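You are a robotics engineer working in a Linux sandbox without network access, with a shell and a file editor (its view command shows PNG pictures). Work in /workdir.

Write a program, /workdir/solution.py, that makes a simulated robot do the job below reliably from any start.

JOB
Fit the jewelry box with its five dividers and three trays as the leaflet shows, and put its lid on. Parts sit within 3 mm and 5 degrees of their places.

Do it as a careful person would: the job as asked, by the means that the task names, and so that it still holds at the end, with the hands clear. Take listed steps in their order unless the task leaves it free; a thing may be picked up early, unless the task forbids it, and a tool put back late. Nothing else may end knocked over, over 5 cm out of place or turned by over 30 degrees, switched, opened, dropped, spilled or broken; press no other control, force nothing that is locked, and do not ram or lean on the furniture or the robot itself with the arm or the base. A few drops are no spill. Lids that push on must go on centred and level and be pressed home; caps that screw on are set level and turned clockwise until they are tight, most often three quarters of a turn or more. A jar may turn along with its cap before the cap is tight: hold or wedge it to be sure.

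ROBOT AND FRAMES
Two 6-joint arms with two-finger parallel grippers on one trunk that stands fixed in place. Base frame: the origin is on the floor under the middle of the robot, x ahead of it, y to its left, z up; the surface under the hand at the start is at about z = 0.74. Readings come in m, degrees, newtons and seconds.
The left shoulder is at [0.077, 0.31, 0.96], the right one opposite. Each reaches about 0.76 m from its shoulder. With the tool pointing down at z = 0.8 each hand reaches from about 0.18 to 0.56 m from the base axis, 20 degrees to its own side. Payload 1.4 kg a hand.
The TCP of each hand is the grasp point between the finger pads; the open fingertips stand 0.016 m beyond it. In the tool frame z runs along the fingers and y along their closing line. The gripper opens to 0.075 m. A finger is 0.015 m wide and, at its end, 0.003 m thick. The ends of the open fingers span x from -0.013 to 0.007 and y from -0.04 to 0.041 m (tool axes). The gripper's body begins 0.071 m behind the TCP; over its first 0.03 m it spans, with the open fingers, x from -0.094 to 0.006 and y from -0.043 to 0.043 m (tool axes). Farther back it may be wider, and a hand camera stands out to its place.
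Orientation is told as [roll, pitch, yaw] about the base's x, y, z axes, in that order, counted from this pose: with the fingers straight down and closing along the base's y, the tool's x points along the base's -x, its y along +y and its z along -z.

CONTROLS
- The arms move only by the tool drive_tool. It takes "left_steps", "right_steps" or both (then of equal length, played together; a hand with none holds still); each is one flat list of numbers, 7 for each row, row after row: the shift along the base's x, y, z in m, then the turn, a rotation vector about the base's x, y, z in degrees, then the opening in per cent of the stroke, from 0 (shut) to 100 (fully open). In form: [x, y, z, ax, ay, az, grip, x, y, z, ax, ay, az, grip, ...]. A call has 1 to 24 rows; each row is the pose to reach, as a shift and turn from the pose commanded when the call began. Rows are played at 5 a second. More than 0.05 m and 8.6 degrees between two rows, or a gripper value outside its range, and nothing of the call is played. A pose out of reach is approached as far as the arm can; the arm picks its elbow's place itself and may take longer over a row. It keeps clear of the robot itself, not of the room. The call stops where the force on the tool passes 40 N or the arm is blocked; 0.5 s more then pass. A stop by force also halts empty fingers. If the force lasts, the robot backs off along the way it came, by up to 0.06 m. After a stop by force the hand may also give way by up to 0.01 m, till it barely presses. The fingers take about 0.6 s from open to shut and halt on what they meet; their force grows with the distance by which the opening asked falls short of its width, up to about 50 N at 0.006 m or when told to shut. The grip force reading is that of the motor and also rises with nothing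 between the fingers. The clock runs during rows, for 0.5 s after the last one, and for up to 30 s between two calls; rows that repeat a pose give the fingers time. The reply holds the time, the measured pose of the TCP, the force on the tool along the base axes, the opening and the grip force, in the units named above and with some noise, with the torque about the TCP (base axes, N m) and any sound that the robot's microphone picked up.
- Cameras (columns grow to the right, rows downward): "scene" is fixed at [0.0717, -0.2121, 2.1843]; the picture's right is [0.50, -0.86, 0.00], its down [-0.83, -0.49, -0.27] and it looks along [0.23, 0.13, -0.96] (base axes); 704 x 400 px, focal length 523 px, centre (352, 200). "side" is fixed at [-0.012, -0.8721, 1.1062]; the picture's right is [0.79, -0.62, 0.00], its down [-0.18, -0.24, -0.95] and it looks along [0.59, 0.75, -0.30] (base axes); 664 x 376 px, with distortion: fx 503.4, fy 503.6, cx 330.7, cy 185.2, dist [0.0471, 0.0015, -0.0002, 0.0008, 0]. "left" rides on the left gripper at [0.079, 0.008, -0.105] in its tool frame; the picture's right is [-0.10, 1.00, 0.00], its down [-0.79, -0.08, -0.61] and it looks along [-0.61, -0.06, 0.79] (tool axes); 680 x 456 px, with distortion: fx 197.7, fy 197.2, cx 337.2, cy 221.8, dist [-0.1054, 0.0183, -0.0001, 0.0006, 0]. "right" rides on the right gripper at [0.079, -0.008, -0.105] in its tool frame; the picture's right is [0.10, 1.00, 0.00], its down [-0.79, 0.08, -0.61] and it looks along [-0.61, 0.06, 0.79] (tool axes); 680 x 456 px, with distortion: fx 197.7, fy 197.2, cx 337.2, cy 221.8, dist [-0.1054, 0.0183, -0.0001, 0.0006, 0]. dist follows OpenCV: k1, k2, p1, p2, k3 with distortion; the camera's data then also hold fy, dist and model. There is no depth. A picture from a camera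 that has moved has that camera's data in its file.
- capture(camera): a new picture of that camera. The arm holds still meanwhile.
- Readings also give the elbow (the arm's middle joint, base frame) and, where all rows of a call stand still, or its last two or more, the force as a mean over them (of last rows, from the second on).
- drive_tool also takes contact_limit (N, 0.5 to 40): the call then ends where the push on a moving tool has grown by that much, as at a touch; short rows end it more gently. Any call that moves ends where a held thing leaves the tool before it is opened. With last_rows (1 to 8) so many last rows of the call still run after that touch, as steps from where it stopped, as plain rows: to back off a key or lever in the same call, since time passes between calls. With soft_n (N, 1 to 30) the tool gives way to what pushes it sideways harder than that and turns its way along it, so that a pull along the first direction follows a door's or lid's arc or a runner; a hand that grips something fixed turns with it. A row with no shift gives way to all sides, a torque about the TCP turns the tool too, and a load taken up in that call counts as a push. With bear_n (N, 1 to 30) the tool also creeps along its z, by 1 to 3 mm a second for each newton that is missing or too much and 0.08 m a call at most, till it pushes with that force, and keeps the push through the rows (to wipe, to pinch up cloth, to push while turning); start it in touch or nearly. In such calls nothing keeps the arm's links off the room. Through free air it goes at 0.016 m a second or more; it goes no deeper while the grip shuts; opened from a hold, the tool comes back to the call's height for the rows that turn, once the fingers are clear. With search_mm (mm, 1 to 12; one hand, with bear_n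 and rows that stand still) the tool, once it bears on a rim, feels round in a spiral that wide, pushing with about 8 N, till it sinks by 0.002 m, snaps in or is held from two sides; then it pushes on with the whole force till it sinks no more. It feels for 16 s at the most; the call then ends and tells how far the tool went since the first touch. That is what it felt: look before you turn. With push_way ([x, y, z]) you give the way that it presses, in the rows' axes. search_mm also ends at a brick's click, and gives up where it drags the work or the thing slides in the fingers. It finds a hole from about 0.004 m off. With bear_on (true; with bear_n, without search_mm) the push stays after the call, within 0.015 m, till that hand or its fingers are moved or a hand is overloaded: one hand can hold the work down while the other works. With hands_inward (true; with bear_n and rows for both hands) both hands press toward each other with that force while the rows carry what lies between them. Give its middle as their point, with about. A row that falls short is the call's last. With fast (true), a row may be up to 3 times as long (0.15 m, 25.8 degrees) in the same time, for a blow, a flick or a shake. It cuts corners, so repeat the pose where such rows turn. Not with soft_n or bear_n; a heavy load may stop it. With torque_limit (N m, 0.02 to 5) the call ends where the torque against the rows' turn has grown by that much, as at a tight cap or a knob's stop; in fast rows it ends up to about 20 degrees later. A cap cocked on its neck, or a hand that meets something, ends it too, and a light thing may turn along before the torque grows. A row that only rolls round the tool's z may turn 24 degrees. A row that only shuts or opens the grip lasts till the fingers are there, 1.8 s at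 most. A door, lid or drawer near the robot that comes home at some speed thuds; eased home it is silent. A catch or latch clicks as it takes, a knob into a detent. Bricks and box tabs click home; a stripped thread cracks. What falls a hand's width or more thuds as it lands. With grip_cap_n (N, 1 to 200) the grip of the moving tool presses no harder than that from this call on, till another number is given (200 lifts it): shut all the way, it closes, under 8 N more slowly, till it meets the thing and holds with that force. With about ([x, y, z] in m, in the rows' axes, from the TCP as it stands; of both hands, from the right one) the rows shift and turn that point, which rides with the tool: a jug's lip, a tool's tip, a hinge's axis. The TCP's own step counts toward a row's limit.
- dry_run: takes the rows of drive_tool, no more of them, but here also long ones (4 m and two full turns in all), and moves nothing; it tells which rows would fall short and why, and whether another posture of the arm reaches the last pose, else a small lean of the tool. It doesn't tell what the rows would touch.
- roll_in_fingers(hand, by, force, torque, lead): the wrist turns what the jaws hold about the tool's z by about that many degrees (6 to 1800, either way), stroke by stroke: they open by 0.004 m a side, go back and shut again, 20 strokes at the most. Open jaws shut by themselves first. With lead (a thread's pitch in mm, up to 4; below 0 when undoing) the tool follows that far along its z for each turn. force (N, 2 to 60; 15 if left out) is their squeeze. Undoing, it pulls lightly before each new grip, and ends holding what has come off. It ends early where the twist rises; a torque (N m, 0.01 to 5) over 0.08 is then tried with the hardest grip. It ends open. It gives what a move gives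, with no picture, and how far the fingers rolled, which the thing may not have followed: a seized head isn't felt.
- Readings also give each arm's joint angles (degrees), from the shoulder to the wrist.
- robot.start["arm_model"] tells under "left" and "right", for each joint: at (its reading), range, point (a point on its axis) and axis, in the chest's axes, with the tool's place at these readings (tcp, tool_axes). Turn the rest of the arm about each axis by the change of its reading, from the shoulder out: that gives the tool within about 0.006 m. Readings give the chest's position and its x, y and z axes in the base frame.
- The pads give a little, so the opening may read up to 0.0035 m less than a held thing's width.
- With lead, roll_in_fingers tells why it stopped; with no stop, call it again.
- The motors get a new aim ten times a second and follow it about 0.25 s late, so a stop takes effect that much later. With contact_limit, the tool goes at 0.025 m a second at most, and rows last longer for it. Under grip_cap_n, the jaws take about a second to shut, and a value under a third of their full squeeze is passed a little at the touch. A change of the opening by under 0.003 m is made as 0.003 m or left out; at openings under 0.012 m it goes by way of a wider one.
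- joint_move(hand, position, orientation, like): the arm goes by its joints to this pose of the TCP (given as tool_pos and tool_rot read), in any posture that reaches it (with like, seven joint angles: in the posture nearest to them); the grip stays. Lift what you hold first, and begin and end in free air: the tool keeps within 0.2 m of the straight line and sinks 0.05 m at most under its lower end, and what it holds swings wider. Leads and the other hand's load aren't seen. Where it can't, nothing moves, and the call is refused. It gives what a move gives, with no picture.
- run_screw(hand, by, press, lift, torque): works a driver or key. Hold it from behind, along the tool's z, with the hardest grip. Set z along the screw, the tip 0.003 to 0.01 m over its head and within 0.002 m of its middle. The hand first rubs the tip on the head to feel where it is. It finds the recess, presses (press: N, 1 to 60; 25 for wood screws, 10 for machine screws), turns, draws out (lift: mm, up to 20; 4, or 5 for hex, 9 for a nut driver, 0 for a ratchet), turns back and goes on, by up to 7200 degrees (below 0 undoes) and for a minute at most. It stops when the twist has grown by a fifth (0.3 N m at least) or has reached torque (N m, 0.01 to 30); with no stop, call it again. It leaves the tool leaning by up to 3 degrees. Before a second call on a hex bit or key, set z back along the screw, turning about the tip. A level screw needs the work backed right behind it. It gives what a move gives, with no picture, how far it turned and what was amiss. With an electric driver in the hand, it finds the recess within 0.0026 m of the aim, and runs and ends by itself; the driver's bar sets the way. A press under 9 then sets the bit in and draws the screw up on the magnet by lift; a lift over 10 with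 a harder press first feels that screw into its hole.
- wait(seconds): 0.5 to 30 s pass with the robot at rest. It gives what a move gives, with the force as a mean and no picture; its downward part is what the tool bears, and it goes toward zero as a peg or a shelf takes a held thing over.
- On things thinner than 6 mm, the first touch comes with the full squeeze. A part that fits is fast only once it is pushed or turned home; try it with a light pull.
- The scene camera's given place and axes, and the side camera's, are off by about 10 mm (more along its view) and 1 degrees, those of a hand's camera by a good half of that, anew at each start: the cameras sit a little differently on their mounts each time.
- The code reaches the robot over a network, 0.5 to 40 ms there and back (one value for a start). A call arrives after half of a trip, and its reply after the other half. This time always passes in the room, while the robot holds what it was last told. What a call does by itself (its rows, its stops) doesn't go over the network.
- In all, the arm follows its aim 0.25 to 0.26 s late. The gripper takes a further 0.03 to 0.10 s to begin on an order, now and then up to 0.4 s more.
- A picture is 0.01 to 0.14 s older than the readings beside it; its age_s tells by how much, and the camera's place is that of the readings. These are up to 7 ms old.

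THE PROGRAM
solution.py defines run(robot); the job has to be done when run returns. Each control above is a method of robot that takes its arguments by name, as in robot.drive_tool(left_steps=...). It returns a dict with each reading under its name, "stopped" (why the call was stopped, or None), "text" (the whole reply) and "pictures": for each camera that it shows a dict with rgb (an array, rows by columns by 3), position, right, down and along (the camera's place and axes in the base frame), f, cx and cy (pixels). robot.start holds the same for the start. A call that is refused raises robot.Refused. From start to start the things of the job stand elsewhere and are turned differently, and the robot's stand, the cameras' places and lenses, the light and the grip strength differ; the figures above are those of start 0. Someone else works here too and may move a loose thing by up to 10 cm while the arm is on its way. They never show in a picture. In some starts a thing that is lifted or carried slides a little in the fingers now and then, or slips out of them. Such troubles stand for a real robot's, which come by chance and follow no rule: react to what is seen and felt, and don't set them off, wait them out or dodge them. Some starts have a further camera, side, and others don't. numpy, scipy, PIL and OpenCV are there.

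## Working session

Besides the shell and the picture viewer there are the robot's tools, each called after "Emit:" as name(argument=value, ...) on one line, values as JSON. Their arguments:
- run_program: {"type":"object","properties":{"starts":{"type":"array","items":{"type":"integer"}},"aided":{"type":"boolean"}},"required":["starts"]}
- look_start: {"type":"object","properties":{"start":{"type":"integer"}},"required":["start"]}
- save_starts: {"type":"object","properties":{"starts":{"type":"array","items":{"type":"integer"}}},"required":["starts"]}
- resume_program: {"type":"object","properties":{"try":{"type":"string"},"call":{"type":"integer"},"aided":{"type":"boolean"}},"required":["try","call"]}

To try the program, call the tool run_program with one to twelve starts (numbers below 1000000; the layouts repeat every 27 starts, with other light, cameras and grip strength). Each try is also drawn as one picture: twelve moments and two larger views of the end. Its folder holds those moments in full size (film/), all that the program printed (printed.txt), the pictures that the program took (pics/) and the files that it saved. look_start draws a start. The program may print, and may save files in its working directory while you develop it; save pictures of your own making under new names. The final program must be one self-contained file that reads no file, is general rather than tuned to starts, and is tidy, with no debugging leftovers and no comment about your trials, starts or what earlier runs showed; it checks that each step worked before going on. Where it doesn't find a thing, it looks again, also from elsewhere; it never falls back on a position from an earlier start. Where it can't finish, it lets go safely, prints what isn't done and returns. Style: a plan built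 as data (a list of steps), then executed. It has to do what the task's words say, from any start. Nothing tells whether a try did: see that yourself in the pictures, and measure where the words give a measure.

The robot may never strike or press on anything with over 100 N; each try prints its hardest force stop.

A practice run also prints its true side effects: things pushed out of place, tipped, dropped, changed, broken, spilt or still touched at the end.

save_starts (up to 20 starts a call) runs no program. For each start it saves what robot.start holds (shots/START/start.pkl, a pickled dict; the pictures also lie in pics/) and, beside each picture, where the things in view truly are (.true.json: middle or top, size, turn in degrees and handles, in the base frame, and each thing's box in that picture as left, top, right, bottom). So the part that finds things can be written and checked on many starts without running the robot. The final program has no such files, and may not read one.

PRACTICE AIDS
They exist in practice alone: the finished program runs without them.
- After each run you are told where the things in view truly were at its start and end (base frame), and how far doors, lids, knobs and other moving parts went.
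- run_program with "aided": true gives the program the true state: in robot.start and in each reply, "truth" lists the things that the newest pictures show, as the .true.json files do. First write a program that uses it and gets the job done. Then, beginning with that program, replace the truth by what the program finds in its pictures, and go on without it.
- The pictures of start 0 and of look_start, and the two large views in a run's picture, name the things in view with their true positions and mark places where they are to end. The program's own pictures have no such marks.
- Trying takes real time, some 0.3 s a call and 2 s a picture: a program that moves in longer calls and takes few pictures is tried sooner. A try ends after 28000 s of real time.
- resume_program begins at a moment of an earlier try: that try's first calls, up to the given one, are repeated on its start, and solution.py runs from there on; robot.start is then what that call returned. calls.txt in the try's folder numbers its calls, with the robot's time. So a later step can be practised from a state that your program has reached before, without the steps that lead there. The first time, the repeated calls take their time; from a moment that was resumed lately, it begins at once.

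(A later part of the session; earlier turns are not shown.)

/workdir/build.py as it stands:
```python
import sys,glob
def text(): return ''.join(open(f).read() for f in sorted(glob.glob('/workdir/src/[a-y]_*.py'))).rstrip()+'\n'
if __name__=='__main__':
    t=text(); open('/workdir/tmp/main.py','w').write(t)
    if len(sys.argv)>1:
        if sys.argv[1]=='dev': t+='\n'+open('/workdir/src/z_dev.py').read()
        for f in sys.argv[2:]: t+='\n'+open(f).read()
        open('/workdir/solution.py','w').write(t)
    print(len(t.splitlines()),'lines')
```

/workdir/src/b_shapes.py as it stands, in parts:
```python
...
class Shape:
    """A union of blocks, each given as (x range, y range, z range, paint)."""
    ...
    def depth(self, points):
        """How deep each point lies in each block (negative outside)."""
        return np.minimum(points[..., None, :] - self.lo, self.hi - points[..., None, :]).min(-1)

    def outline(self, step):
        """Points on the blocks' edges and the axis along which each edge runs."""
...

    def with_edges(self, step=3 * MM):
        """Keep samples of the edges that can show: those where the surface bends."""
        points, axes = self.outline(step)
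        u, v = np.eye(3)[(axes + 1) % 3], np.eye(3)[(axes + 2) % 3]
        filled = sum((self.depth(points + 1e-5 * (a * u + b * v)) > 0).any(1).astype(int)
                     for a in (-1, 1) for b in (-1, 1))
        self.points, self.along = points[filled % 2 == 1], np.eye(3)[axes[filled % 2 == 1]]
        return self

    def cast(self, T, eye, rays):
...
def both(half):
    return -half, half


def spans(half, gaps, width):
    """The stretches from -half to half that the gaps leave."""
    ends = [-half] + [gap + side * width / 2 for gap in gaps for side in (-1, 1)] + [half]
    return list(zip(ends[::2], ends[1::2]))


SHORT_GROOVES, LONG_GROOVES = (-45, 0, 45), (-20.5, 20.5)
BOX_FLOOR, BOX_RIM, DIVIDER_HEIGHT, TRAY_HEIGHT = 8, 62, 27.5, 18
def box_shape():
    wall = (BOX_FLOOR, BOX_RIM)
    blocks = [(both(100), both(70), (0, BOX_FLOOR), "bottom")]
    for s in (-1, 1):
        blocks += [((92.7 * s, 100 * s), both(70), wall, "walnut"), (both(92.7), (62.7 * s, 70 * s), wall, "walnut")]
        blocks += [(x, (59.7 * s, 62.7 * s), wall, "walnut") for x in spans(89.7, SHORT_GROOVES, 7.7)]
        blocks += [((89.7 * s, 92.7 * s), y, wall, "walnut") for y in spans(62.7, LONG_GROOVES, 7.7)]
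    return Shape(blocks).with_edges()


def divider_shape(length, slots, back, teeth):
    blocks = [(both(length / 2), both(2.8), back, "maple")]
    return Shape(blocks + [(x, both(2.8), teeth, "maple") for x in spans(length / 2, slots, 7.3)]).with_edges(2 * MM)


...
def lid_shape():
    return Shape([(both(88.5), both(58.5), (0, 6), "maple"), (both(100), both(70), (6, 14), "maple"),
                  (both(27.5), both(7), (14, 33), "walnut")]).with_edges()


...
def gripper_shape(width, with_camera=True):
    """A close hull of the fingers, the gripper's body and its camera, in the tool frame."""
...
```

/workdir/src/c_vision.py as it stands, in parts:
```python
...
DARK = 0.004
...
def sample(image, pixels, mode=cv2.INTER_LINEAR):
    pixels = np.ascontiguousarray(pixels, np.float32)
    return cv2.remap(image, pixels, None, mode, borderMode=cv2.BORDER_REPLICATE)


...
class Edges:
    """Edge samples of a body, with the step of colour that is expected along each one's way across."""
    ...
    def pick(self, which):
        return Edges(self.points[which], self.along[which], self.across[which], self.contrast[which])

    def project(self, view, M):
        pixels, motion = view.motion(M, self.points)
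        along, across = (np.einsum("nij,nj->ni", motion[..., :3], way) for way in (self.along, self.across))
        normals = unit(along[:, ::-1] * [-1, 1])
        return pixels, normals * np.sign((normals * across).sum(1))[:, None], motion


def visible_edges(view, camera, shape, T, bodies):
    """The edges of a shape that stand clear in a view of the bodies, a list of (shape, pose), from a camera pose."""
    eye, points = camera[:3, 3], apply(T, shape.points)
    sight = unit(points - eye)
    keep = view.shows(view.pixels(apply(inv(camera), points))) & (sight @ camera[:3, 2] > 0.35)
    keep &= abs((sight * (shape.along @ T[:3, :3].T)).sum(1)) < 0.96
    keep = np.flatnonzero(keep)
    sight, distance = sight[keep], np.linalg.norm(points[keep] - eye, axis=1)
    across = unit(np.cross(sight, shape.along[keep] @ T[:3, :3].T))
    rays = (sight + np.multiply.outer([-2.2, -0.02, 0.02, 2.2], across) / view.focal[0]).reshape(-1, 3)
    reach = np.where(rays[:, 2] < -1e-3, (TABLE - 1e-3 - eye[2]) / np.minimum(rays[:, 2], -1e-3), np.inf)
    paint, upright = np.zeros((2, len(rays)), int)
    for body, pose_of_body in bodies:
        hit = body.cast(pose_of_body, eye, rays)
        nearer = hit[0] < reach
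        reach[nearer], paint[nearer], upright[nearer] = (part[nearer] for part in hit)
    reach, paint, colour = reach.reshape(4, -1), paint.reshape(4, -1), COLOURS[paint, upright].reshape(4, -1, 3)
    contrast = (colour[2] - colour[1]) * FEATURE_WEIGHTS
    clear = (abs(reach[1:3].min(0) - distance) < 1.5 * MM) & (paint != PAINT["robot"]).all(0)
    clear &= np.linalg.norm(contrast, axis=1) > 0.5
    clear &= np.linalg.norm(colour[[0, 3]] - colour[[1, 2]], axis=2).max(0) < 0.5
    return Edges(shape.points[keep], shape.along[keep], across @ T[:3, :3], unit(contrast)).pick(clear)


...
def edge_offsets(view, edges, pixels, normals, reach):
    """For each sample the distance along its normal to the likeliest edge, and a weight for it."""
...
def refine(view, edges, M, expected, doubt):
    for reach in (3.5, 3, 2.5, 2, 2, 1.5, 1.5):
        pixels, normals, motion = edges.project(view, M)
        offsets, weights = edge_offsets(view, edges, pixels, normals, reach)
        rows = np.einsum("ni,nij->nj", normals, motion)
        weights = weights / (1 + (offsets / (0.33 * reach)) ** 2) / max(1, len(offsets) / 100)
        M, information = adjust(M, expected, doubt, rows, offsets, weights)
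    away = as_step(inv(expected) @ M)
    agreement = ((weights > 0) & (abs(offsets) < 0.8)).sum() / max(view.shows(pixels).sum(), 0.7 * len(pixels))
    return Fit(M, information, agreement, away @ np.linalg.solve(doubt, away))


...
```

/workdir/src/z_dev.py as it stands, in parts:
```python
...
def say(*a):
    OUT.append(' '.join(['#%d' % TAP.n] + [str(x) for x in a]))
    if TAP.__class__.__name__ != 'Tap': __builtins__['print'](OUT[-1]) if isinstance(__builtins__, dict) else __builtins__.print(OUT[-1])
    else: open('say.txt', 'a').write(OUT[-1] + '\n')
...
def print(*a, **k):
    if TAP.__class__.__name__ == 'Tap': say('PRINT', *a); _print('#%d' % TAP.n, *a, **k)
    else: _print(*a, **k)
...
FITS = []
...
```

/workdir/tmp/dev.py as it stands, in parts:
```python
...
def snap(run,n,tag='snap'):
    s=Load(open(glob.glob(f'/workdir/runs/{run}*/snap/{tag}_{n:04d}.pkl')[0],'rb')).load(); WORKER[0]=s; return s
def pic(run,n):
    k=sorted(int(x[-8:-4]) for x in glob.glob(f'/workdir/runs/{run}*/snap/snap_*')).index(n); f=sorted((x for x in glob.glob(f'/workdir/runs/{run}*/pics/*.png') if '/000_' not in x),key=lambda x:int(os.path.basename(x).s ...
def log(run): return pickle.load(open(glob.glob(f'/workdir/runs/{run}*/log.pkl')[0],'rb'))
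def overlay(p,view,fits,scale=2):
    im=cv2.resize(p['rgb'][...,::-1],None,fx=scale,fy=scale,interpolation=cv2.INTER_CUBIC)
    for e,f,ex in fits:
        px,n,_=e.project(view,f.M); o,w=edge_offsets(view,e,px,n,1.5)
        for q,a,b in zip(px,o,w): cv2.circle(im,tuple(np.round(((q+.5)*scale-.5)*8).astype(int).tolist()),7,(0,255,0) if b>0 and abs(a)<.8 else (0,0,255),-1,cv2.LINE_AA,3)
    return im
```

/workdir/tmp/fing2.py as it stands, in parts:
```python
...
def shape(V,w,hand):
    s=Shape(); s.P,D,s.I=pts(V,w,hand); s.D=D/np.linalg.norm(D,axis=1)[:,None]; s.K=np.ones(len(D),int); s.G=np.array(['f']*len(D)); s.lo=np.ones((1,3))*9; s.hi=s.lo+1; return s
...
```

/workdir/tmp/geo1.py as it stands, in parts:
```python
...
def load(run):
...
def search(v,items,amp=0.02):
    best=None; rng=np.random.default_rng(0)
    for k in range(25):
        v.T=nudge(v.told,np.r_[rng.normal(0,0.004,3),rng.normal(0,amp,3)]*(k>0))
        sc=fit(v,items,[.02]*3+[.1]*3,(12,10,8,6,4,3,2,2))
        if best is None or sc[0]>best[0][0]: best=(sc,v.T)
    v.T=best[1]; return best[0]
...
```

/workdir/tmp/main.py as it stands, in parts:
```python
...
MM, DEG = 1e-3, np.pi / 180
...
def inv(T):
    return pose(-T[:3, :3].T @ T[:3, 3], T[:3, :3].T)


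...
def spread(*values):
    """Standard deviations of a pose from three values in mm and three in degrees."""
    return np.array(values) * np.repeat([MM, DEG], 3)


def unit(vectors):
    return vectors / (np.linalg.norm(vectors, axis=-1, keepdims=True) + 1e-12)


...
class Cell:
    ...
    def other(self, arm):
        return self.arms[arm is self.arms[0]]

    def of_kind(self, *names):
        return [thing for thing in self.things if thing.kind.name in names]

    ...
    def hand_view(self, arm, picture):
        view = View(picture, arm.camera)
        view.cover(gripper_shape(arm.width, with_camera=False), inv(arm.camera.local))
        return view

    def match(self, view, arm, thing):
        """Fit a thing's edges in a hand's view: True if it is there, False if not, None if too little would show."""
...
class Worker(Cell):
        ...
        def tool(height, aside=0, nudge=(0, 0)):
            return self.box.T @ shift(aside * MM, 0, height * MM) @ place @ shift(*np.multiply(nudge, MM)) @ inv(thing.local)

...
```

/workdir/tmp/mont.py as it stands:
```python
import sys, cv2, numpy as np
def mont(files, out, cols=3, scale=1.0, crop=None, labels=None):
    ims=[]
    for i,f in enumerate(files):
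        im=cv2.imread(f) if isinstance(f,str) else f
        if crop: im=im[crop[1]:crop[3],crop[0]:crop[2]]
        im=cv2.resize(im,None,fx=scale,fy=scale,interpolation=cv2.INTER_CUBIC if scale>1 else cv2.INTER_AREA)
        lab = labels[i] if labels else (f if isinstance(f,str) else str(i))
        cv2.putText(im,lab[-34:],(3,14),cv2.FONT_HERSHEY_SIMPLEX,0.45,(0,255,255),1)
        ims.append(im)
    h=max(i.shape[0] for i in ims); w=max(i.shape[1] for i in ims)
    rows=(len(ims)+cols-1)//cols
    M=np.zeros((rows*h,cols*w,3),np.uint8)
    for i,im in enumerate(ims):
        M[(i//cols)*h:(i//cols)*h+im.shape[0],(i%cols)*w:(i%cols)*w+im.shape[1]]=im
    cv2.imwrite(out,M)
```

```bash
cd /workdir; for s in 2 22 0; do echo == $s; awk '/put_in \(.lid/,0' runs/017_start$s/say.txt | cut -c1-200 | grep -v truth; done
```

```text
== 2
#655 ==== put_in ('lid', 0, 0, 0) t=647 real=715
#655 approach lid right pitch 15 roll 0 w 14.0 cost 0.0 [ 391.6 -317.1  746.1] 68
#657 look R lid:0.95/202/s7+
#659 look R lid:0.96/190/s2
#669 look R lid:0.94/180/s3
#670 gripped w 13.6 miss [ 2.3 -1.1 -0.1  0.4 -0.4  0.1] err [ 4.5 -2.3 -2.6  1.4  0.2 -0.2]
#673 look R lid:0.95/142/s0
#673 hold [-2.2  0.1  0.1 -0.3  0.5  0.1] w 13.6
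#677 look R lid:0.94/140/s0
#677 hold [-2.   0.1 -0.1 -0.3  0.5  0.1] w 13.6
#679 look R lid:0.94/140/s0 box:0.77/91/s1+ rel [ 2.6 -5.2 31.6 -0.8 -0.1  0.8]
#680 look L box:0.48/329/s8+++
#680   rematch lid:0.69/312/s2+++ rel [ 2.3 -6.1 28.1 -0.4 -0.3  0.7]
#688 look R lid:0.95/140/s0 box:0.92/62/s4 rel [ 1.   0.7 14.5  0.2 -0.4  0.1]
#689 look L box:0.62/295/s1+++
#689   rematch lid:0.67/283/s6+++ rel [ 1.  -1.2 14.5 -0.2 -0.3  0.2]
#692 look R lid:0.96/142/s0 box:0.90/51/s4 rel [ 2.4 -1.1  9.  -0.1 -0.3 -0.1]
#693 look L box:0.67/259/s1+++
#693   rematch lid:0.60/233/s5+++ rel [ 2.2 -1.9  8.3 -0.3 -0.3 -0.1]
#703    lower False 10 -0.2,0.5,4.6|-0.2 f0.9 ; -0.6,0.3,3.8|-0.1 f3.7 ; -0.5,0.3,3.6|-0.1 f7.5 ; -0.6,0.2,3.7|-0.1 f5.6 ; -0.8,0.2,3.9|-0.0 f2.2 ; -0.7,0.1,3.6|-0.0 f3.7 ; -0.6,0.1,3.6|-0.0 f5.9 F [0
#704 look R lid:0.95/142/s1 box:0.79/44/s1 rel [-1.8  0.4  3.7  0.1  0.4 -0.2]
#705 look L box:0.95/152/s1
#705   rematch lid:0.80/194/s0 rel [-1.9  0.7  3.9  0.1  0.4 -0.1]
#711 look R lid:0.94/142/s1 box:0.92/53/s0 rel [ 2.5 -1.4 15.  -0.2 -0.3 -0.1]
#712 look L box:0.63/297/s0+++
#712   rematch lid:0.67/276/s1+++ rel [ 2.6 -1.6 14.4 -0.3 -0.1 -0.1]
#718 look R lid:0.95/142/s1 box:0.83/47/s0 rel [-0.2  0.1 10.4 -0.   0.2 -0.1]
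#719 look L box:0.71/259/s0+++
#719   rematch lid:0.76/276/s2 rel [ 0.  -0.  11.2 -0.1  0.3 -0.1]
#731    lower False 12 -0.1,-0.9,3.8|0.3 f6.0 ; -0.1,-0.9,3.8|0.2 f5.9 ; 0.2,0.1,3.6|0.1 f2.7 ; 0.3,0.0,3.2|0.1 f5.0 ; 0.2,1.0,3.5|-0.1 f0.5 ; 0.0,-0.1,3.6|-0.0 f0.4 ; 0.1,-0.1,3.2|-0.0 f3.8 F [-1.1 -
#732 look R lid:0.94/142/s1 box:0.84/49/s0 rel [ 0.4  0.4  3.1  0.1  0.1 -0. ]
#733 look L box:0.95/171/s0
#733   rematch lid:0.73/211/s0+ rel [ 0.3  0.2  3.4  0.1  0.1 -0. ]
#742 look R lid:0.94/142/s1 box:1.00/51/s0 rel [ 2.5 -0.9 11.9 -0.1 -0.4  0. ]
#743 look L box:0.70/264/s0+++
#743   rematch lid:0.78/251/s2 rel [ 2.4 -0.2 10.8 -0.1 -0.4  0. ]
#745 look R lid:0.94/142/s0 box:0.90/50/s1 rel [ 1.6  0.3 10.   0.1 -0.2 -0. ]
#746 look L box:0.72/254/s0
#746   rematch lid:0.78/242/s1 rel [ 1.5  0.3 10.3  0.1 -0.2 -0. ]
#757    lower False 11 0.8,0.2,4.1|-0.1 f-0.9 ; 0.1,0.9,3.8|-0.1 f0.4 ; -0.4,0.3,3.3|-0.0 f3.1 ; -0.5,0.0,3.1|-0.0 f5.8 ; -0.3,0.4,3.2|-0.0 f4.5 ; -0.5,0.1,3.2|-0.0 f5.0 ; -0.4,0.5,3.4|-0.0 f2.6 F [-1
#758 look R lid:0.96/142/s0 box:0.87/46/s0 rel [-0.6  0.9  3.4  0.   0.1 -0.2]
#759 look L box:0.93/152/s0
#759   rematch lid:0.77/192/s1 rel [-0.5  1.   4.   0.1  0.2 -0.2]
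#767 look R lid:0.95/141/s0 box:0.90/49/s0 rel [ 0.8 -0.7 14.4  0.  -0.2 -0.1]
#768 look L box:0.60/296/s0+++
#768   rematch lid:0.73/284/s1 rel [ 0.9 -0.7 14.4 -0.1 -0.  -0.1]
#773 look R lid:0.94/142/s0 box:0.82/47/s1 rel [-0.7 -0.6  8.7 -0.1  0.2 -0. ]
#774 look L box:0.69/258/s0+++
#774   rematch lid:0.68/280/s1+++ rel [-0.6 -0.5  8.8  0.   0.3 -0. ]
#783    lower False 9 -0.4,-0.9,5.1|-0.0 f0.5 ; -0.7,-0.4,4.0|-0.1 f3.1 ; -0.9,-0.8,4.0|0.0 f1.8 ; -0.8,-0.7,4.2|0.1 f3.8 ; -0.6,-0.6,4.3|-0.0 f4.5 ; -0.6,-0.5,4.5|-0.0 f4.0 ; -0.6,-0.5,4.5|-0.0 f3.5 
#784 look R lid:0.96/142/s0 box:0.82/45/s0 rel [-0.5 -0.3  4.4 -0.1 -0.1 -0.1]
#785 look L box:0.91/174/s0
#785   rematch lid:0.76/217/s1 rel [-0.6 -0.6  4.9 -0.  -0.1 -0.1]
#794 look R lid:0.94/141/s0 box:0.81/42/s2 rel [-2.   1.7 14.8  0.   0.1 -0.2]
#795 look L box:0.67/264/s0+++
#795   rematch lid:0.79/253/s4 rel [-2.2 -0.5 15.  -0.1  0.1 -0.1]
#798 look R lid:0.94/142/s0 box:0.79/43/s1 rel [ 0.  -0.9 10.2  0.1 -0.1  0.5]
#799 look L box:0.68/258/s0+++
#799   rematch lid:0.68/288/s1+++ rel [ 0.  -1.   9.9  0.  -0.   0.5]
#811    lower False 12 0.3,0.7,3.8|0.2 f2.5 ; 0.1,0.5,3.3|0.2 f6.1 ; 0.0,0.5,3.3|0.2 f5.2 ; 0.5,1.2,3.3|-0.0 f7.3 ; 0.3,1.0,3.3|-0.0 f4.7 ; 0.0,1.0,3.7|-0.0 f2.2 ; 0.1,0.9,3.5|-0.0 f5.5 F [ 0.1 -0.2  
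#812 look R lid:0.94/142/s1 box:0.88/49/s0 rel [ 0.5  1.3  3.4  0.1 -0.   0.1]
#813 look L box:0.91/180/s0
#813   rematch lid:0.66/222/s1+++ rel [0.6 0.8 3.9 0.1 0.1 0.1]
#821 look R lid:0.94/141/s0 box:0.87/55/s10 rel [ 0.7  0.1 14.7 -0.1  0.9 -0.3]
#822 look L box:0.61/295/s0+++
#822   rematch lid:0.65/277/s4+++ rel [ 0.3  0.6 14.5 -0.1  0.6 -0.4]
#826 look R lid:0.94/141/s0 box:0.80/59/s16 rel [-0.1  1.1  9.2  0.1  0.5 -0.1]
#827 look L box:0.91/211/s0
#827   rematch lid:X0.56/238/s6+++ rel [-0.1  1.2  9.2  0.1  0.5 -0.1]
#838    lower False 11 -2.0,0.5,4.7|0.2 f2.6 ; -1.9,0.5,4.7|0.2 f4.5 ; -1.5,1.1,4.7|0.0 f4.4 ; -1.9,0.7,4.3|0.1 f5.7 ; -1.8,0.9,4.5|0.1 f0.5 ; -1.6,1.0,4.4|-0.0 f0.7 ; -1.8,0.3,4.0|0.1 f3.1 F [-1.5 -3
#839 look R lid:0.94/142/s1 box:0.82/71/s3 rel [-0.   0.4  3.9  0.1  0.6  0.1]
#840 look L box:0.96/196/s3
#840   rematch lid:0.60/240/s10+++ rel [-0.8 -1.1  2.7  0.   0.1  0.1]
#841    lower False 1 -0.7,-0.9,2.5|0.1 f4.3 F [-1.8 -2.6  1.9]
#842 look R lid:0.94/139/s0 box:0.73/48/s0 rel [-0.1 -0.9  2.6  0.   0.4  0.2]
#843 look L box:0.95/155/s2
#843   rematch lid:X0.53/203/s1+++ rel [-0.2 -1.1  2.5  0.   0.3  0.2]
#843    wiggle
#844    lower False 0  F [-2.1 -2.   1.8]
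#845 look R lid:0.96/139/s1 box:0.61/75/s11+++ rel [ 1.6  0.7  1.9  0.3  0.9 -0.2]
#846 look L box:0.90/198/s10
#846   rematch lid:X0.56/234/s3+++ rel [ 1.3  0.4  1.8  0.3  0.8 -0.2]
#847    wiggle
#851    lower False 3 2.2,-2.4,4.0|-0.4 f0.9 ; 1.8,-2.0,2.7|-0.3 f4.9 F [0.1 0.  2.5]
#852 look R lid:0.94/140/s1 box:- rel [ 1.7 -2.   2.7 -0.2  0.4 -0.3]
#853 look L box:0.95/218/s1
#853   rematch lid:0.62/253/s8+++ rel [-1.1 -2.6  1.9 -0.2  0.1 -0.2]
#856 look R box:- lid:0.95/172/s7 rel [-0.7 -2.9  0.9  0.2  1.8 -0.5]
#857 look L box:0.74/210/s3
#857   rematch lid:X0.54/290/s4+++ rel [-0.8 -2.9  0.9  0.2  1.8 -0.6]
#860 PRINT done
#860 PRINT end t=826 real=980
== 22
#650 ==== put_in ('lid', 0, 0, 0) t=620 real=735
#650 approach lid right pitch 40 roll 0 w 14.0 cost 2.8 [ 697.3 -218.1  746.2] 150
#653 look R lid:0.94/324/s7+
#655 look R lid:0.81/305/s1
#664 look R lid:0.73/285/s1+
#665 gripped w 13.7 miss [ 1.4 -1.2  0.6 -0.   0.   0.1] err [ 4.  -6.  -9.8  0.3  2.  -2.4]
#668 look R lid:0.80/266/s0
#668 hold [-1.7  0.1 -1.2  0.  -0.  -0.2] w 13.7
#672 look R lid:0.76/244/s0
#672 hold [-1.6  0.1 -1.1  0.   0.1 -0.1] w 13.7
#673 look R lid:0.77/244/s0 box:X0.52/122/s6+++ rel [ 7.2 -1.5 22.1 -0.7 -1.4 -2.1]
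#674 look L box:0.75/310/s8
#674   rematch lid:0.85/266/s4+ rel [15.2 -3.8 21.3 -2.6 -3.4 -1.9]
#676 look R lid:0.78/254/s0 box:0.82/74/s21+ rel [10.   0.2 11.2  0.6 -1.8 -0.8]
#677 look L box:0.65/300/s5+++
#677   rematch lid:0.71/321/s8+++ rel [ 9.9 -0.7 10.8  0.7 -1.8 -0.8]
#682 look R lid:0.81/253/s0 box:0.73/66/s32 rel [ 4.5 -0.1  7.7  0.2  0.1 -0.2]
#683 look L box:0.67/245/s4+++
#683   rematch lid:0.60/317/s6+++ rel [ 4.1  0.6  7.3  0.1 -0.1 -0.2]
#689    lower True 6 2.7,1.1,6.2|-0.1 f0.9 ; 0.3,1.8,6.1|0.1 f0.7 ; 0.1,1.2,3.6|0.2 f0.3 ; 0.0,-0.1,2.6|0.2 f0.3 ; -0.4,-1.3,1.2|0.2 f0.9 ; -0.6,-1.1,0.5|0.1 f1.0 F [ 0.9 -0.4 -1.5]
#690 look R lid:0.88/216/s4 box:- rel [ 0.5 -1.1  0.5 -0.   0.4  0.1]
#691 look L box:0.99/151/s1
#691   rematch lid:0.76/284/s5 rel [-1.1 -0.1  1.1  0.2  0.4  0.1]
#693    lower False 2 -1.2,0.3,-0.1|0.1 f1.6 ; -1.7,1.0,-0.9|0.1 f4.5 F [-1.4 -2.8  2. ]
#694 look R lid:0.87/209/s0 box:0.75/57/s13 rel [-2.   2.8 -2.1  0.5  1.  -0.3]
#695 look L box:0.97/182/s6
#695   rematch lid:0.68/234/s2+++ rel [-2.1  2.5 -1.9  0.5  1.1 -0.1]
#698 look R box:0.83/30/s7 lid:0.85/271/s15 rel [-1.3  3.1 -1.2  0.9  0.8 -0.1]
#699 look L box:0.96/188/s1
#699   rematch lid:0.62/261/s7+++ rel [-1.8  2.7 -1.7  1.3  0.5 -0. ]
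#702 PRINT done
#702 PRINT end t=678 real=815
== 0
#637 ==== put_in ('lid', 0, 0, 0) t=596 real=697
#637 approach lid right pitch 25 roll 0 w 14.0 cost 0.4 [ 654.8 -388.   746.5] 13
#639 look R lid:0.87/294/s1+
#641 look R lid:0.93/290/s1
#651 look R lid:0.87/287/s1
#652 gripped w 13.7 miss [-0.  -2.6  0.1 -0.  -0.1  0.2] err [  1.7 -20.8  -6.8  -0.8   1.4   0.4]
#655 look R lid:0.92/256/s0
#655 hold [ 0.5  0.1 -0.4  0.3  0.2 -0.3] w 13.7
#657 look R lid:0.78/252/s0
#657 hold [ 0.9  0.1 -0.7  0.2  0.  -0.3] w 13.7
#660 look R lid:0.82/245/s0 box:0.76/118/s4 rel [ 8.9 -7.3 24.1  1.1 -0.4 -1.3]
#661 look L box:0.81/213/s6+
#661   rematch lid:0.85/273/s26 rel [ 8.1 -4.3 22.4 -1.2 -1.1 -0.6]
#669 look R lid:0.78/256/s1 box:0.67/108/s14+++ rel [ 0.6  1.5 16.3 -0.  -1.1  0.1]
#670 look L box:0.70/185/s1+++
#670   rematch lid:0.85/287/s4 rel [ 0.9  1.7 16.4 -0.2 -1.   0.1]
#673 look R lid:0.90/212/s1 box:0.88/81/s3 rel [ 2.2 -1.1  7.5 -0.3 -1.1 -0.2]
#674 look L box:0.90/138/s1
#674   rematch lid:0.92/277/s8 rel [ 2.2 -0.4  7.3 -0.4 -1.1 -0.2]
#680    lower True 6 1.6,0.6,4.6|-0.2 f-0.2 ; 0.5,0.2,4.4|-0.1 f-0.4 ; -0.3,0.3,2.1|0.0 f0.4 ; -0.5,0.1,1.8|0.0 f1.7 ; -0.3,0.1,1.6|0.0 f2.1 ; -0.4,-0.0,0.7|0.0 f3.2 F [ 1.8 -0.4  0.8]
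#681 look R lid:0.92/208/s1 box:0.94/70/s2 rel [-0.5 -0.3  0.8 -0.1  0.  -0.1]
#682 look L box:0.98/88/s1
#682   rematch lid:0.92/237/s1 rel [-0.3 -0.3  0.7 -0.2  0.1 -0.1]
#684    lower False 2 -0.3,-0.1,0.1|0.0 f3.8 ; -0.4,-0.2,-0.8|0.0 f6.1 F [ 2.2 -0.4  3.7]
#685 look R lid:0.93/206/s1 box:0.93/71/s1 rel [-0.7 -0.2 -0.6 -0.2  0.5 -0. ]
#686 look L box:0.94/93/s1
#686   rematch lid:0.89/273/s2 rel [-0.4 -0.2 -0.3 -0.2  0.7 -0. ]
#689 look R box:0.90/77/s1 lid:0.95/228/s8 rel [-0.7  1.   0.3 -0.4  1.  -0. ]
#690 look L box:1.00/89/s0
#690   rematch lid:0.87/269/s4 rel [-0.6  0.4 -0.1 -0.3  0.8 -0. ]
#694 PRINT done
#694 PRINT end t=660 real=779
```

```bash
cd /workdir; for s in 1 7 17; do echo == $s; awk '/put_in \(.lid/,0' runs/017_start$s/say.txt | cut -c1-170 | grep -v truth | head -16; done; grep -n -i "gripper_width" runs/017_start1/calls.txt | head -2
```

```text
== 1
#621 ==== put_in ('lid', 0, 0, 0) t=559 real=647
#621 approach lid right pitch 40 roll 0 w 55.0 cost 4.8 [ 713.8 -263.1  746. ] 78
#623 look R lid:0.68/372/s1+++
#625 look R lid:0.63/311/s1+++
#635 look R lid:0.61/316/s2+++
#636 PRINT put the lid on: the fingers missed the lid
#641 survey box(385,72,-77) board(577,394,88) board(586,-218,88) lid(714,-263,78)
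#641 ==== put_in ('lid', 0, 0, 0) t=589 real=675
#641 approach lid right pitch 40 roll 0 w 55.0 cost 4.8 [ 713.9 -263.1  748.1] 78
#643 look R lid:0.70/372/s0+++
#645 look R lid:0.63/318/s1+++
#655 look R lid:0.61/319/s6+++
#656 PRINT put the lid on: the fingers missed the lid
#660 survey box(386,73,-77) board(577,393,88) board(585,-218,88) lid(714,-265,78)
#660 ==== put_in ('lid', 0, 0, 0) t=617 real=698
#660 approach lid right pitch 40 roll 0 w 55.0 cost 4.8 [ 714.1 -264.7  747.9] 78
== 7
#615 ==== put_in ('lid', 0, 0, 0) t=566 real=665
#615 approach lid right pitch 45 roll 0 w 55.0 cost 6.0 [ 736.4 -252.3  746. ] 131
#617 look R lid:0.74/367/s1+
#619 look R lid:0.59/329/s2+++
#629 look R lid:0.61/305/s4+++
#630 PRINT put the lid on: the fingers missed the lid
#635 survey box(392,73,-76) board(586,393,90) board(596,-210,90) lid(737,-252,131)
#635 ==== put_in ('lid', 0, 0, 0) t=594 real=690
#635 approach lid right pitch 45 roll 4 w 55.0 cost 6.4 [ 736.9 -252.3  747.2] 131
#637 look R lid:0.73/368/s0
#639 look R lid:0.60/332/s1+++
#649 look R lid:0.61/306/s0+++
#650 PRINT put the lid on: the fingers missed the lid
#654 survey box(393,73,-76) board(586,393,89) board(597,-210,90) lid(735,-250,131)
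#654 ==== put_in ('lid', 0, 0, 0) t=621 real=714
#654 approach lid right pitch 45 roll 0 w 55.0 cost 6.3 [ 735.  -250.1  747.4] 131
== 17
#658 ==== put_in ('lid', 0, 0, 0) t=663 real=736
#658 approach lid right pitch 35 roll 0 w 55.0 cost 3.8 [ 676.7 -388.1  746.1] 60
#660 look R lid:0.69/371/s0+++
#662 look R lid:0.66/355/s1+++
#672 look R lid:X0.56/308/s1+++
#672   rematch lid:X0.55/308/s0+++
#672 PRINT put the lid on: the lid is not where it was
#676 survey box(405,21,-101) board(524,295,87) board(530,-325,90) lid(678,-388,60)
#676 ==== put_in ('lid', 0, 0, 0) t=690 real=763
#676 approach lid right pitch 35 roll -4 w 55.0 cost 4.2 [ 677.6 -387.7  745.6] 60
#678 look R lid:0.68/371/s0+++
#680 look R lid:0.69/353/s0+++
#691 look R lid:X0.54/307/s0+++
#691   rematch lid:X0.54/308/s0+++
#691 PRINT put the lid on: the lid is not where it was
#694 survey box(406,20,-101) board(525,295,87) board(530,-325,89) lid(678,-388,60)
```

```bash
cd /workdir; cat > tmp/t_v.py <<'E'
exec(open('tmp/dev.py').read())
# usage: t_v.py kinds run:n[:x0,y0,x1,y1] ...
names=sys.argv[1].split(','); ims=[]; S=float(os.environ.get('S',2))
for a in sys.argv[2:]:
    run,n,*crop=a.split(':'); n=int(n)
    s=snap(run,n); p=pic(run,n); arm=[a for a in s.arms if a.hand==p['name']][0]
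    arm.view=s.hand_view(arm,p); fits=[]
    for name in names:
        for t in s.of_kind(name):
            if t.located:
                FITS.clear(); s.match(arm.view,arm,t); fits+=FITS[-1:]
    im=overlay(p,arm.view,[] if os.environ.get('RAW') else fits,S)
    if crop: x0,y0,x1,y1=[int(int(v)*S) for v in crop[0].split(',')]; im=im[y0:y1,x0:x1]
    ims.append(im)
W=max(i.shape[1] for i in ims)
cv2.imwrite('tmp/a.png',np.vstack([np.pad(i,((0,4),(0,W-i.shape[1]),(0,0))) for i in ims]))
E
S=2.6 python tmp/t_v.py lid,box 017_start1:635:140,60,540,300 017_start2:689:140,20,540,300; python - <<'E'
import pickle
L=pickle.load(open('/workdir/runs/017_start1/log.pkl','rb'))
print([L[i][2].get('right_gripper_width') for i in range(632,638)])
L=pickle.load(open('/workdir/runs/017_start7/log.pkl','rb'))
print([L[i][2].get('right_gripper_width') for i in (629,649,668)])
print([t for t in L[628][2]['truth'] if 'lid' in t['name']])
E
```

```text
#0   rematch lid:0.60/316/s2+++
#0   rematch box:-
#0   rematch lid:0.95/140/s0
#0   rematch box:0.88/49/s0
[0.075, 0.075, None, 0.0596, 0.0716, 0.0716]
[0.0601, 0.0601, 0.06]
[{'name': 'jewelry box lid', 'centre': [0.721, -0.269, 0.766], 'size': [0.2, 0.14, 0.034], 'yaw': 130.0, 'tilt': 0, 'foot_top_z': [0.749, 0.783]}]
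```

View /workdir/tmp/a.png

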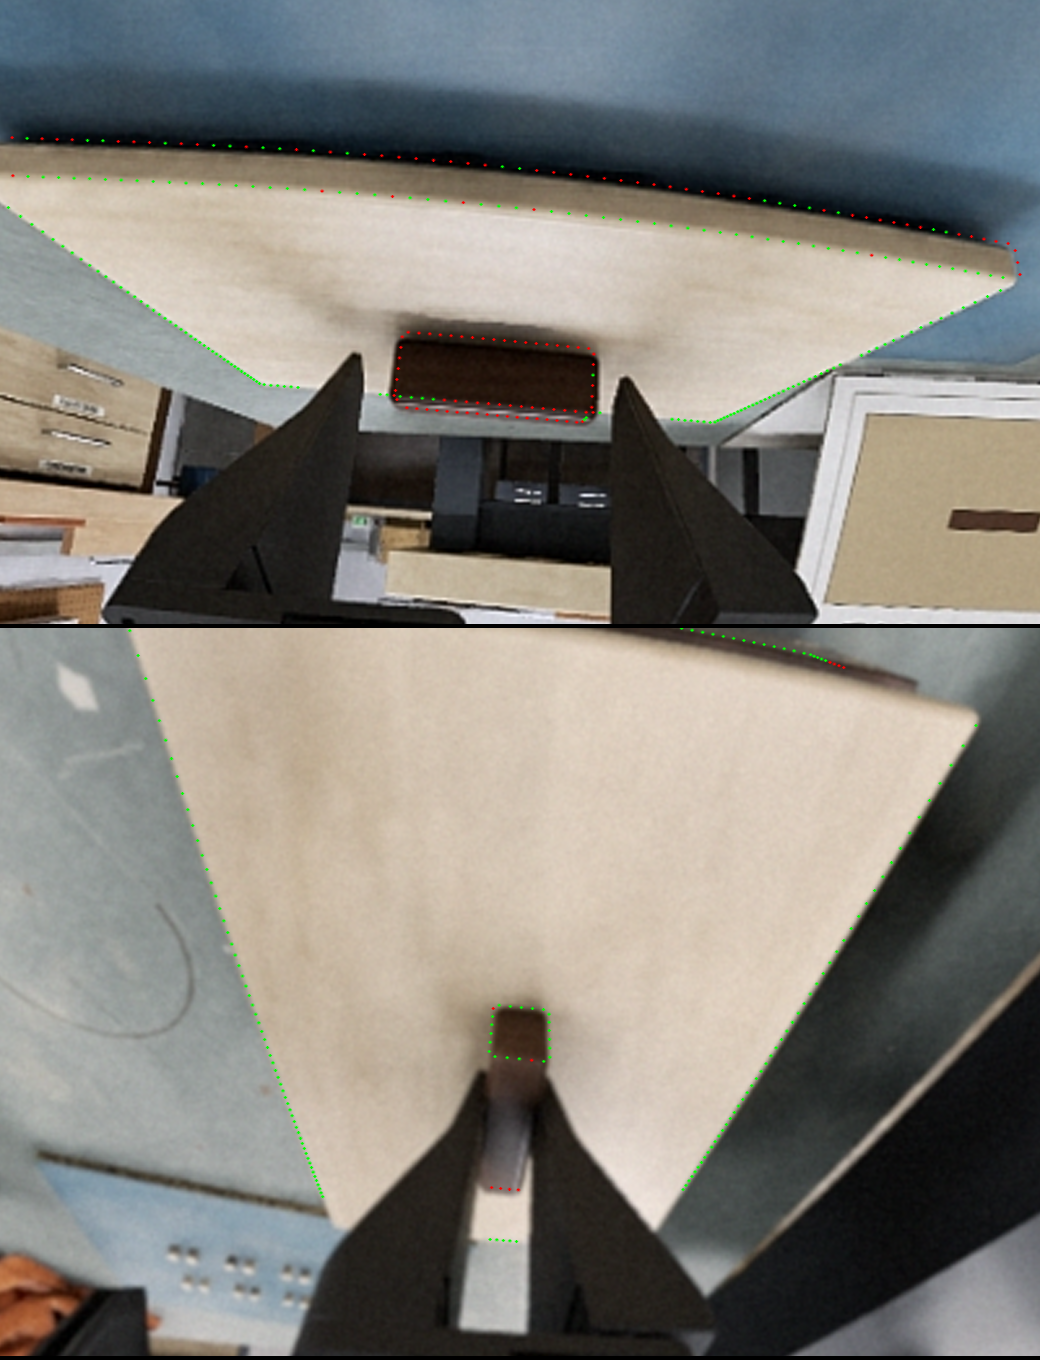

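```bash
cd /workdir; python - <<'E'
p='src/b_shapes.py'; s=open(p).read()
s=s.replace('''    def with_edges(self, step=3 * MM):
        """Keep samples of the edges that can show: those where the surface bends."""
        points, axes = self.outline(step)
        u, v = np.eye(3)[(axes + 1) % 3], np.eye(3)[(axes + 2) % 3]
        filled = sum((self.depth(points + 1e-5 * (a * u + b * v)) > 0).any(1).astype(int)
                     for a in (-1, 1) for b in (-1, 1))
        self.points, self.along = points[filled % 2 == 1], np.eye(3)[axes[filled % 2 == 1]]
        return self
''','''    def with_edges(self, step, radius):
        """Keep samples of the edges that can show, where the surface bends; outer ones are rounded by a radius."""
        points, axes = self.outline(step * MM)
        u, v = np.eye(3)[(axes + 1) % 3], np.eye(3)[(axes + 2) % 3]
        quarters = np.array([a * u + b * v for a in (-1, 1) for b in (-1, 1)])
        filled = (self.depth(points + 1e-5 * quarters) > 0).any(-1)
        outward = -(quarters * filled[..., None]).sum(0) * (filled.sum(0) == 1)[:, None]
        bends = filled.sum(0) % 2 == 1
        self.points, self.along, self.outward = points[bends], np.eye(3)[axes[bends]], outward[bends]
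        self.radius = radius * MM
        return self

    def rounded(self, which, across):
        """Where edge samples seem to lie for an eye that sees them with the given ways across."""
        parts = self.outward[which] * across
        total, contour = parts.sum(1), abs(parts.sum(1)) > abs(parts).max(1)
        return self.points[which] + self.radius * np.where(contour, np.sign(total) - total, -0.3 * total)[:, None] * across
''')
s=s.replace("Shape(blocks).with_edges()","Shape(blocks).with_edges(3, 0)").replace("with_edges(2 * MM)","with_edges(2, 0)")
s=s.replace('''(both(88.5), both(58.5), (0, 6), "maple"), (both(100), both(70), (6, 14), "maple"),
                  (both(27.5), both(7), (14, 33), "walnut")]).with_edges()''','''(both(88.5), both(58.5), (0, 5), "maple"), (both(100), both(70), (5, 14), "maple"),
                  (both(30), both(7), (14, 34), "walnut")]).with_edges(3, 2)''')
open(p,'w').write(s)
p='src/c_vision.py'; s=open(p).read()
s=s.replace("    return Edges(shape.points[keep], shape.along[keep], across @ T[:3, :3], unit(contrast)).pick(clear)","    across = across @ T[:3, :3]\n    return Edges(shape.rounded(keep, across), shape.along[keep], across, unit(contrast)).pick(clear)")
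open(p,'w').write(s)
E
python build.py
cat > tmp/t_shape.py <<'E'
exec(open('tmp/dev.py').read())
np.set_printoptions(precision=2,suppress=True,linewidth=200)
name=sys.argv[1]
def lid(p): return Shape([(both(88.5), both(58.5), (0, 5), "maple"), (both(100), both(p[5]), (5, p[0]), "maple"),(both(p[1]), both(p[2]), (p[0], p[3]), "walnut")]).with_edges(3.013,p[4])
def tray(p):
    wall=(p[0],p[1]); b=[(both(p[6]),both(58),(0,p[0]),name),(both(p[6]-p[2]),both(p[3]),wall,'cherry')]
    for s in (-1,1): b+=[(((p[6]-p[2])*s,p[6]*s),both(58),wall,'cherry'),(both(p[6]-p[2]),((58-p[5])*s,58*s),wall,'cherry')]
    return Shape(b).with_edges(2.013,p[4])
def box(p):
    wall=(BOX_FLOOR,p[0]); X,Y=100-p[1],p[5]-p[1]; g=p[2]; b=[(both(100),both(p[5]),(0,BOX_FLOOR),'bottom')]
    for s in (-1,1):
        b+=[(((X+g)*s,100*s),both(p[5]),wall,'walnut'),(both(X+g),((Y+g)*s,p[5]*s),wall,'walnut')]
        b+=[(x,(Y*s,(Y+g)*s),wall,'walnut') for x in spans(X,(-p[6],0,p[6]),p[3])]
        b+=[((X*s,(X+g)*s),y,wall,'walnut') for y in spans(Y+g,both(p[7]),p[3])]
    return Shape(b).with_edges(3.013,p[4])
def long(p): return Shape([(both(p[0]/2),both(p[1]/2),(0,p[2]),'maple')]+[(x,both(p[1]/2),(p[2],p[3]),'maple') for x in spans(p[0]/2,SHORT_GROOVES,p[5])]).with_edges(2.013,p[4])
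def short(p): return Shape([(both(p[0]/2),both(p[1]/2),(p[2],p[3]),'maple')]+[(x,both(p[1]/2),(0,p[2]),'maple') for x in spans(p[0]/2,LONG_GROOVES,p[5])]).with_edges(2.013,p[4])
make,p,labels={'lid':(lid,[14,30,7,34,2,70],'top hl hw htop r halfw'),'box':(box,[62,10.3,3,7.7,.3,70,45,20.5],'H wall gd gw r halfw sx ly'),'long':(long,[183,5.6,13.2,27.5,.3,7.3],'L t back H r slot'),'short':(short,[122.6,5.6,14.3,27.5,.3,7.3],'L t teeth H r slot')}.get(name,(tray,[3.5,18,3.5,2.8,.3,3.5,29],'floor H wall mid r wall2 halfw'))
p=np.array(p,float); V=[]
import re,random
cands=[]
for f in glob.glob('runs/01[67]_*/say.txt'):
    if '016_start0' in f: continue
    for l in open(f):
        m=re.search(r' %s:X?(0\.\d+|1\.00)/(\d+)'%name,l)
        if m and int(m[2])>90 and float(m[1])>.52 and ('look' in l or 'rematch' in l): cands.append((f.split('/')[1],int(l.split()[0][1:])))
random.seed(1); cands=sorted(set(cands)); random.shuffle(cands)
for run,n in cands[:int(sys.argv[2])]:
    s=snap(run,n); pc=pic(run,n); arm=[a for a in s.arms if a.hand==pc['name']][0]; view=s.hand_view(arm,pc)
    s.match(view,arm,s.box) if name!='box' and GOAL else 0
    ts=sorted((t for t in s.of_kind(name) if t.located),key=lambda t:np.linalg.norm(t.T[:3,3]-arm.tool.T[:3,3])); t=ts[0]
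    if name!='box' and t.parent is s.box and name!='lid': continue
    FITS.clear(); s.match(view,arm,t)
    if not FITS or FITS[-1][1].agreement<.5: continue
    o=s.other(arm); V.append([view,t.T,s.bodies(t)+[(gripper_shape(o.width),o.tool.T)],FITS[-1][1].M])
print(len(V),'views',labels,file=sys.stderr)
D=np.diag(spread(5,5,5,3,3,3)**2)
for it,reach in enumerate((3,2.5,2,1.5,1.5,1.5)):
    sh=make(p); alt=[make(p+1e-3*e) for e in np.eye(len(p))]
    H=np.eye(len(p))*.5; g=np.zeros(len(p)); ag=[]; rms=[]
    for v in V:
        view,T,bodies,M=v
        got={}
        rd=sh.rounded
        def spy(w,a): got['w']=w; got['a']=a; return rd(w,a)
        sh.rounded=spy; ep=Edges.pick
        def spy2(s,w): got['c']=w; return ep(s,w)
        Edges.pick=spy2; e=visible_edges(view,T@inv(M),sh,T,bodies+[(sh,T)]); Edges.pick=ep; del sh.rounded
        if len(e.points)<40: continue
        f=refine(view,e,M,M,D); v[3]=M=f.M; ag.append(f.agreement)
        px,nm,mo=e.project(view,M); o,w=edge_offsets(view,e,px,nm,reach); rows=np.einsum('ni,nij->nj',nm,mo)
        w=w/(1+(o/(.33*reach))**2); rms.append(np.sqrt((w*o*o).sum()/w.sum()))
        J=np.stack([(((a.rounded(got['w'],got['a'])[got['c']] if len(a.points)==len(sh.points) else e.points)-e.points)*rows[:,:3]).sum(1)/1e-3 for a in alt],1)
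        A=rows.T@(rows*w[:,None])+np.linalg.inv(D); B=rows.T@(J*w[:,None])
        H+=J.T@(J*w[:,None])-B.T@np.linalg.solve(A,B); g+=J.T@(w*o)-B.T@np.linalg.solve(A,rows.T@(w*o))
    print(p,'agree %.3f rms %.3f'%(np.mean(ag),np.mean(rms)),file=sys.stderr); p+=np.linalg.solve(H,g)
print(p,'+-',.5*np.sqrt(np.diag(np.linalg.inv(H))),file=sys.stderr)
E
(python tmp/t_shape.py lid 70 >/dev/null 2>tmp/o1 &  python tmp/t_shape.py box 60 >/dev/null 2>tmp/o2; wait; cat tmp/o1 tmp/o2)
```

```text
1491 lines
66 views top hl hw htop r halfw
[14. 30.  7. 34.  2. 70.] agree 0.814 rms 0.407
[13.8  29.66  6.57 33.67  2.   70.27] agree 0.845 rms 0.332
[13.61 29.65  6.41 33.49  1.99 70.35] agree 0.853 rms 0.290
[13.53 29.68  6.39 33.43  2.13 70.35] agree 0.857 rms 0.240
[13.44 29.72  6.4  33.35  2.29 70.31] agree 0.860 rms 0.242
[13.32 29.75  6.41 33.24  2.46 70.27] agree 0.867 rms 0.238
[13.2  29.77  6.42 33.12  2.6  70.23] +- [0.05 0.03 0.02 0.05 0.09 0.03]
56 views H wall gd gw r halfw sx ly
[62.  10.3  3.   7.7  0.3 70.  45.  20.5] agree 0.864 rms 0.351
[62.18 10.68  3.01  7.37  0.28 70.1  45.04 20.56] agree 0.895 rms 0.261
[62.21 10.75  3.    7.25  0.32 70.12 45.05 20.56] agree 0.897 rms 0.227
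[62.25 10.83  3.    7.14  0.46 70.12 45.05 20.55] agree 0.896 rms 0.200
[62.26 10.85  3.    7.1   0.5  70.13 45.04 20.54] agree 0.898 rms 0.199
[62.26 10.86  3.    7.08  0.53 70.13 45.04 20.54] agree 0.898 rms 0.199
[62.26 10.87  3.    7.07  0.54 70.12 45.04 20.54] +- [0.04 0.03 0.02 0.05 0.06 0.01 0.03 0.02]
```

```bash
cd /workdir; python - <<'E'
import json,glob
for t in json.load(open(glob.glob('shots/0/pics/*scene*.true.json')[0]))['things'] if isinstance(json.load(open(glob.glob('shots/0/pics/*scene*.true.json')[0])),dict) else json.load(open(glob.glob('shots/0/pics/*scene*.true.json')[0])): print(t['name'],t.get('size'),t.get('foot_top_z'))
E
python - <<'E'
p='/workdir/tmp/t_shape.py'; s=open(p).read()
s=s.replace("H=np.eye(len(p))*.5; g=np.zeros(len(p))","H=np.diag(np.r_[fix,.5,.5]); g=np.zeros(len(p)+2)")
s=s.replace("D=np.diag(","fix=np.full(len(p),.5); beta=np.array(eval(os.environ.get('B','[0.,0.]')))\nfor kv in sys.argv[3:]:\n    k,v=kv.split('='); i=labels.split().index(k); p[i]=float(v); fix[i]=1e7\n_eo=edge_offsets\ndef feats(view,px,nm):\n    a,b=(sample(view.light,(px+k*nm)[:,None])[:,0].mean(1)+DARK for k in (-2,2)); c=(b-a)/(a+b)\n    return -np.c_[c,c*np.maximum(a,b)]\ndef edge_offsets(view,e,px,nm,reach):\n    o,w=_eo(view,e,px,nm,reach); return o-feats(view,px+o[:,None]*nm,nm)@beta,w\nD=np.diag(")
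s=s.replace("        A=rows.T@","        J=np.c_[J,feats(view,px+o[:,None]*nm,nm)]\n        A=rows.T@")
s=s.replace("print(p,'agree","print(p,beta,'agree").replace("p+=np.linalg.solve(H,g)","d=np.linalg.solve(H,g); p+=d[:-2]; beta=beta+d[-2:]").replace("print(p,'+-'","print(p,beta,'+-'")
open(p,'w').write(s)
E
(python tmp/t_shape.py lid 70 hl=30 hw=7 htop=34 halfw=70 >/dev/null 2>tmp/o1 &  python tmp/t_shape.py box 60 H=62 halfw=70 >/dev/null 2>tmp/o2; wait; cat tmp/o1 tmp/o2)
```

```text
jewelry box [0.2, 0.14, 0.062] [0.74, 0.802]
long divider [0.183, 0.006, 0.028] [0.749, 0.777]
long divider [0.183, 0.006, 0.028] [0.749, 0.777]
short divider [0.123, 0.006, 0.028] [0.749, 0.777]
short divider [0.123, 0.006, 0.028] [0.749, 0.777]
short divider [0.123, 0.006, 0.028] [0.749, 0.777]
red-lined tray [0.058, 0.116, 0.018] [0.74, 0.772]
green-lined tray [0.058, 0.116, 0.018] [0.749, 0.767]
blue-lined tray [0.058, 0.116, 0.018] [0.749, 0.767]
jewelry box lid [0.2, 0.14, 0.034] [0.749, 0.783]
tray board [0.28, 0.32, 0.009] [0.74, 0.749]
divider board [0.28, 0.32, 0.019] [0.74, 0.759]
66 views top hl hw htop r halfw
[14. 30.  7. 34.  2. 70.] [0. 0.] agree 0.814 rms 0.407
[13.85 30.    7.   34.    2.53 70.  ] [ 0.75 -0.69] agree 0.839 rms 0.332
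[13.74 30.    7.   34.    2.97 70.  ] [ 1.06 -1.03] agree 0.847 rms 0.277
[13.74 30.    7.   34.    3.54 70.  ] [ 1.01 -0.93] agree 0.854 rms 0.222
[13.77 30.    7.   34.    3.94 70.  ] [ 0.94 -0.9 ] agree 0.859 rms 0.220
[13.78 30.    7.   34.    4.23 70.  ] [ 0.9  -0.87] agree 0.863 rms 0.218
[13.77 30.    7.   34.    4.44 70.  ] [ 0.88 -0.84] +- [0.03 0.   0.   0.   0.06 0.   0.04 0.06]
56 views H wall gd gw r halfw sx ly
[62.  10.3  3.   7.7  0.3 70.  45.  20.5] [0. 0.] agree 0.864 rms 0.351
[62.   10.64  3.01  7.38  0.09 70.   45.07 20.55] [ 0.   -0.53] agree 0.895 rms 0.254
[62.   10.72  3.01  7.25  0.12 70.   45.08 20.54] [-0.03 -0.51] agree 0.897 rms 0.221
[62.   10.8   3.    7.15  0.25 70.   45.06 20.52] [-0.05 -0.48] agree 0.896 rms 0.194
[62.   10.82  3.    7.12  0.3  70.   45.06 20.52] [-0.05 -0.48] agree 0.898 rms 0.194
[62.   10.84  3.    7.1   0.32 70.   45.05 20.51] [-0.06 -0.48] agree 0.897 rms 0.194
[62.   10.84  3.    7.09  0.33 70.   45.05 20.51] [-0.06 -0.48] +- [0.   0.03 0.02 0.05 0.05 0.   0.03 0.02 0.01 0.05]
```

```bash
cd /workdir; RAW=1 S=5 python tmp/t_v.py lid 017_start1:635:270,170,470,240 017_start1:635:400,125,600,195 017_start2:670:250,130,450,230 2>&1 | tail -1; RAW=1 S=5 python tmp/t_v.py lid 017_start1:635:270,170,470,240 017_start1:635:400,125,600,195 017_start2:669:250,140,450,220 ; cp tmp/a.png tmp/b.png; S=2.2 python tmp/t_v.py lid,box 017_start2:680 017_start2:759:0,0,680,300
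```

```text
IndexError: list index out of range
#0   rematch lid:0.72/318/s4
#0   rematch lid:0.72/318/s4
#0   rematch lid:0.91/186/s6
#0   rematch lid:0.65/320/s2+++
#0   rematch box:0.69/330/s3+++
#0   rematch lid:0.69/243/s3+++
#0   rematch box:0.93/152/s0
```

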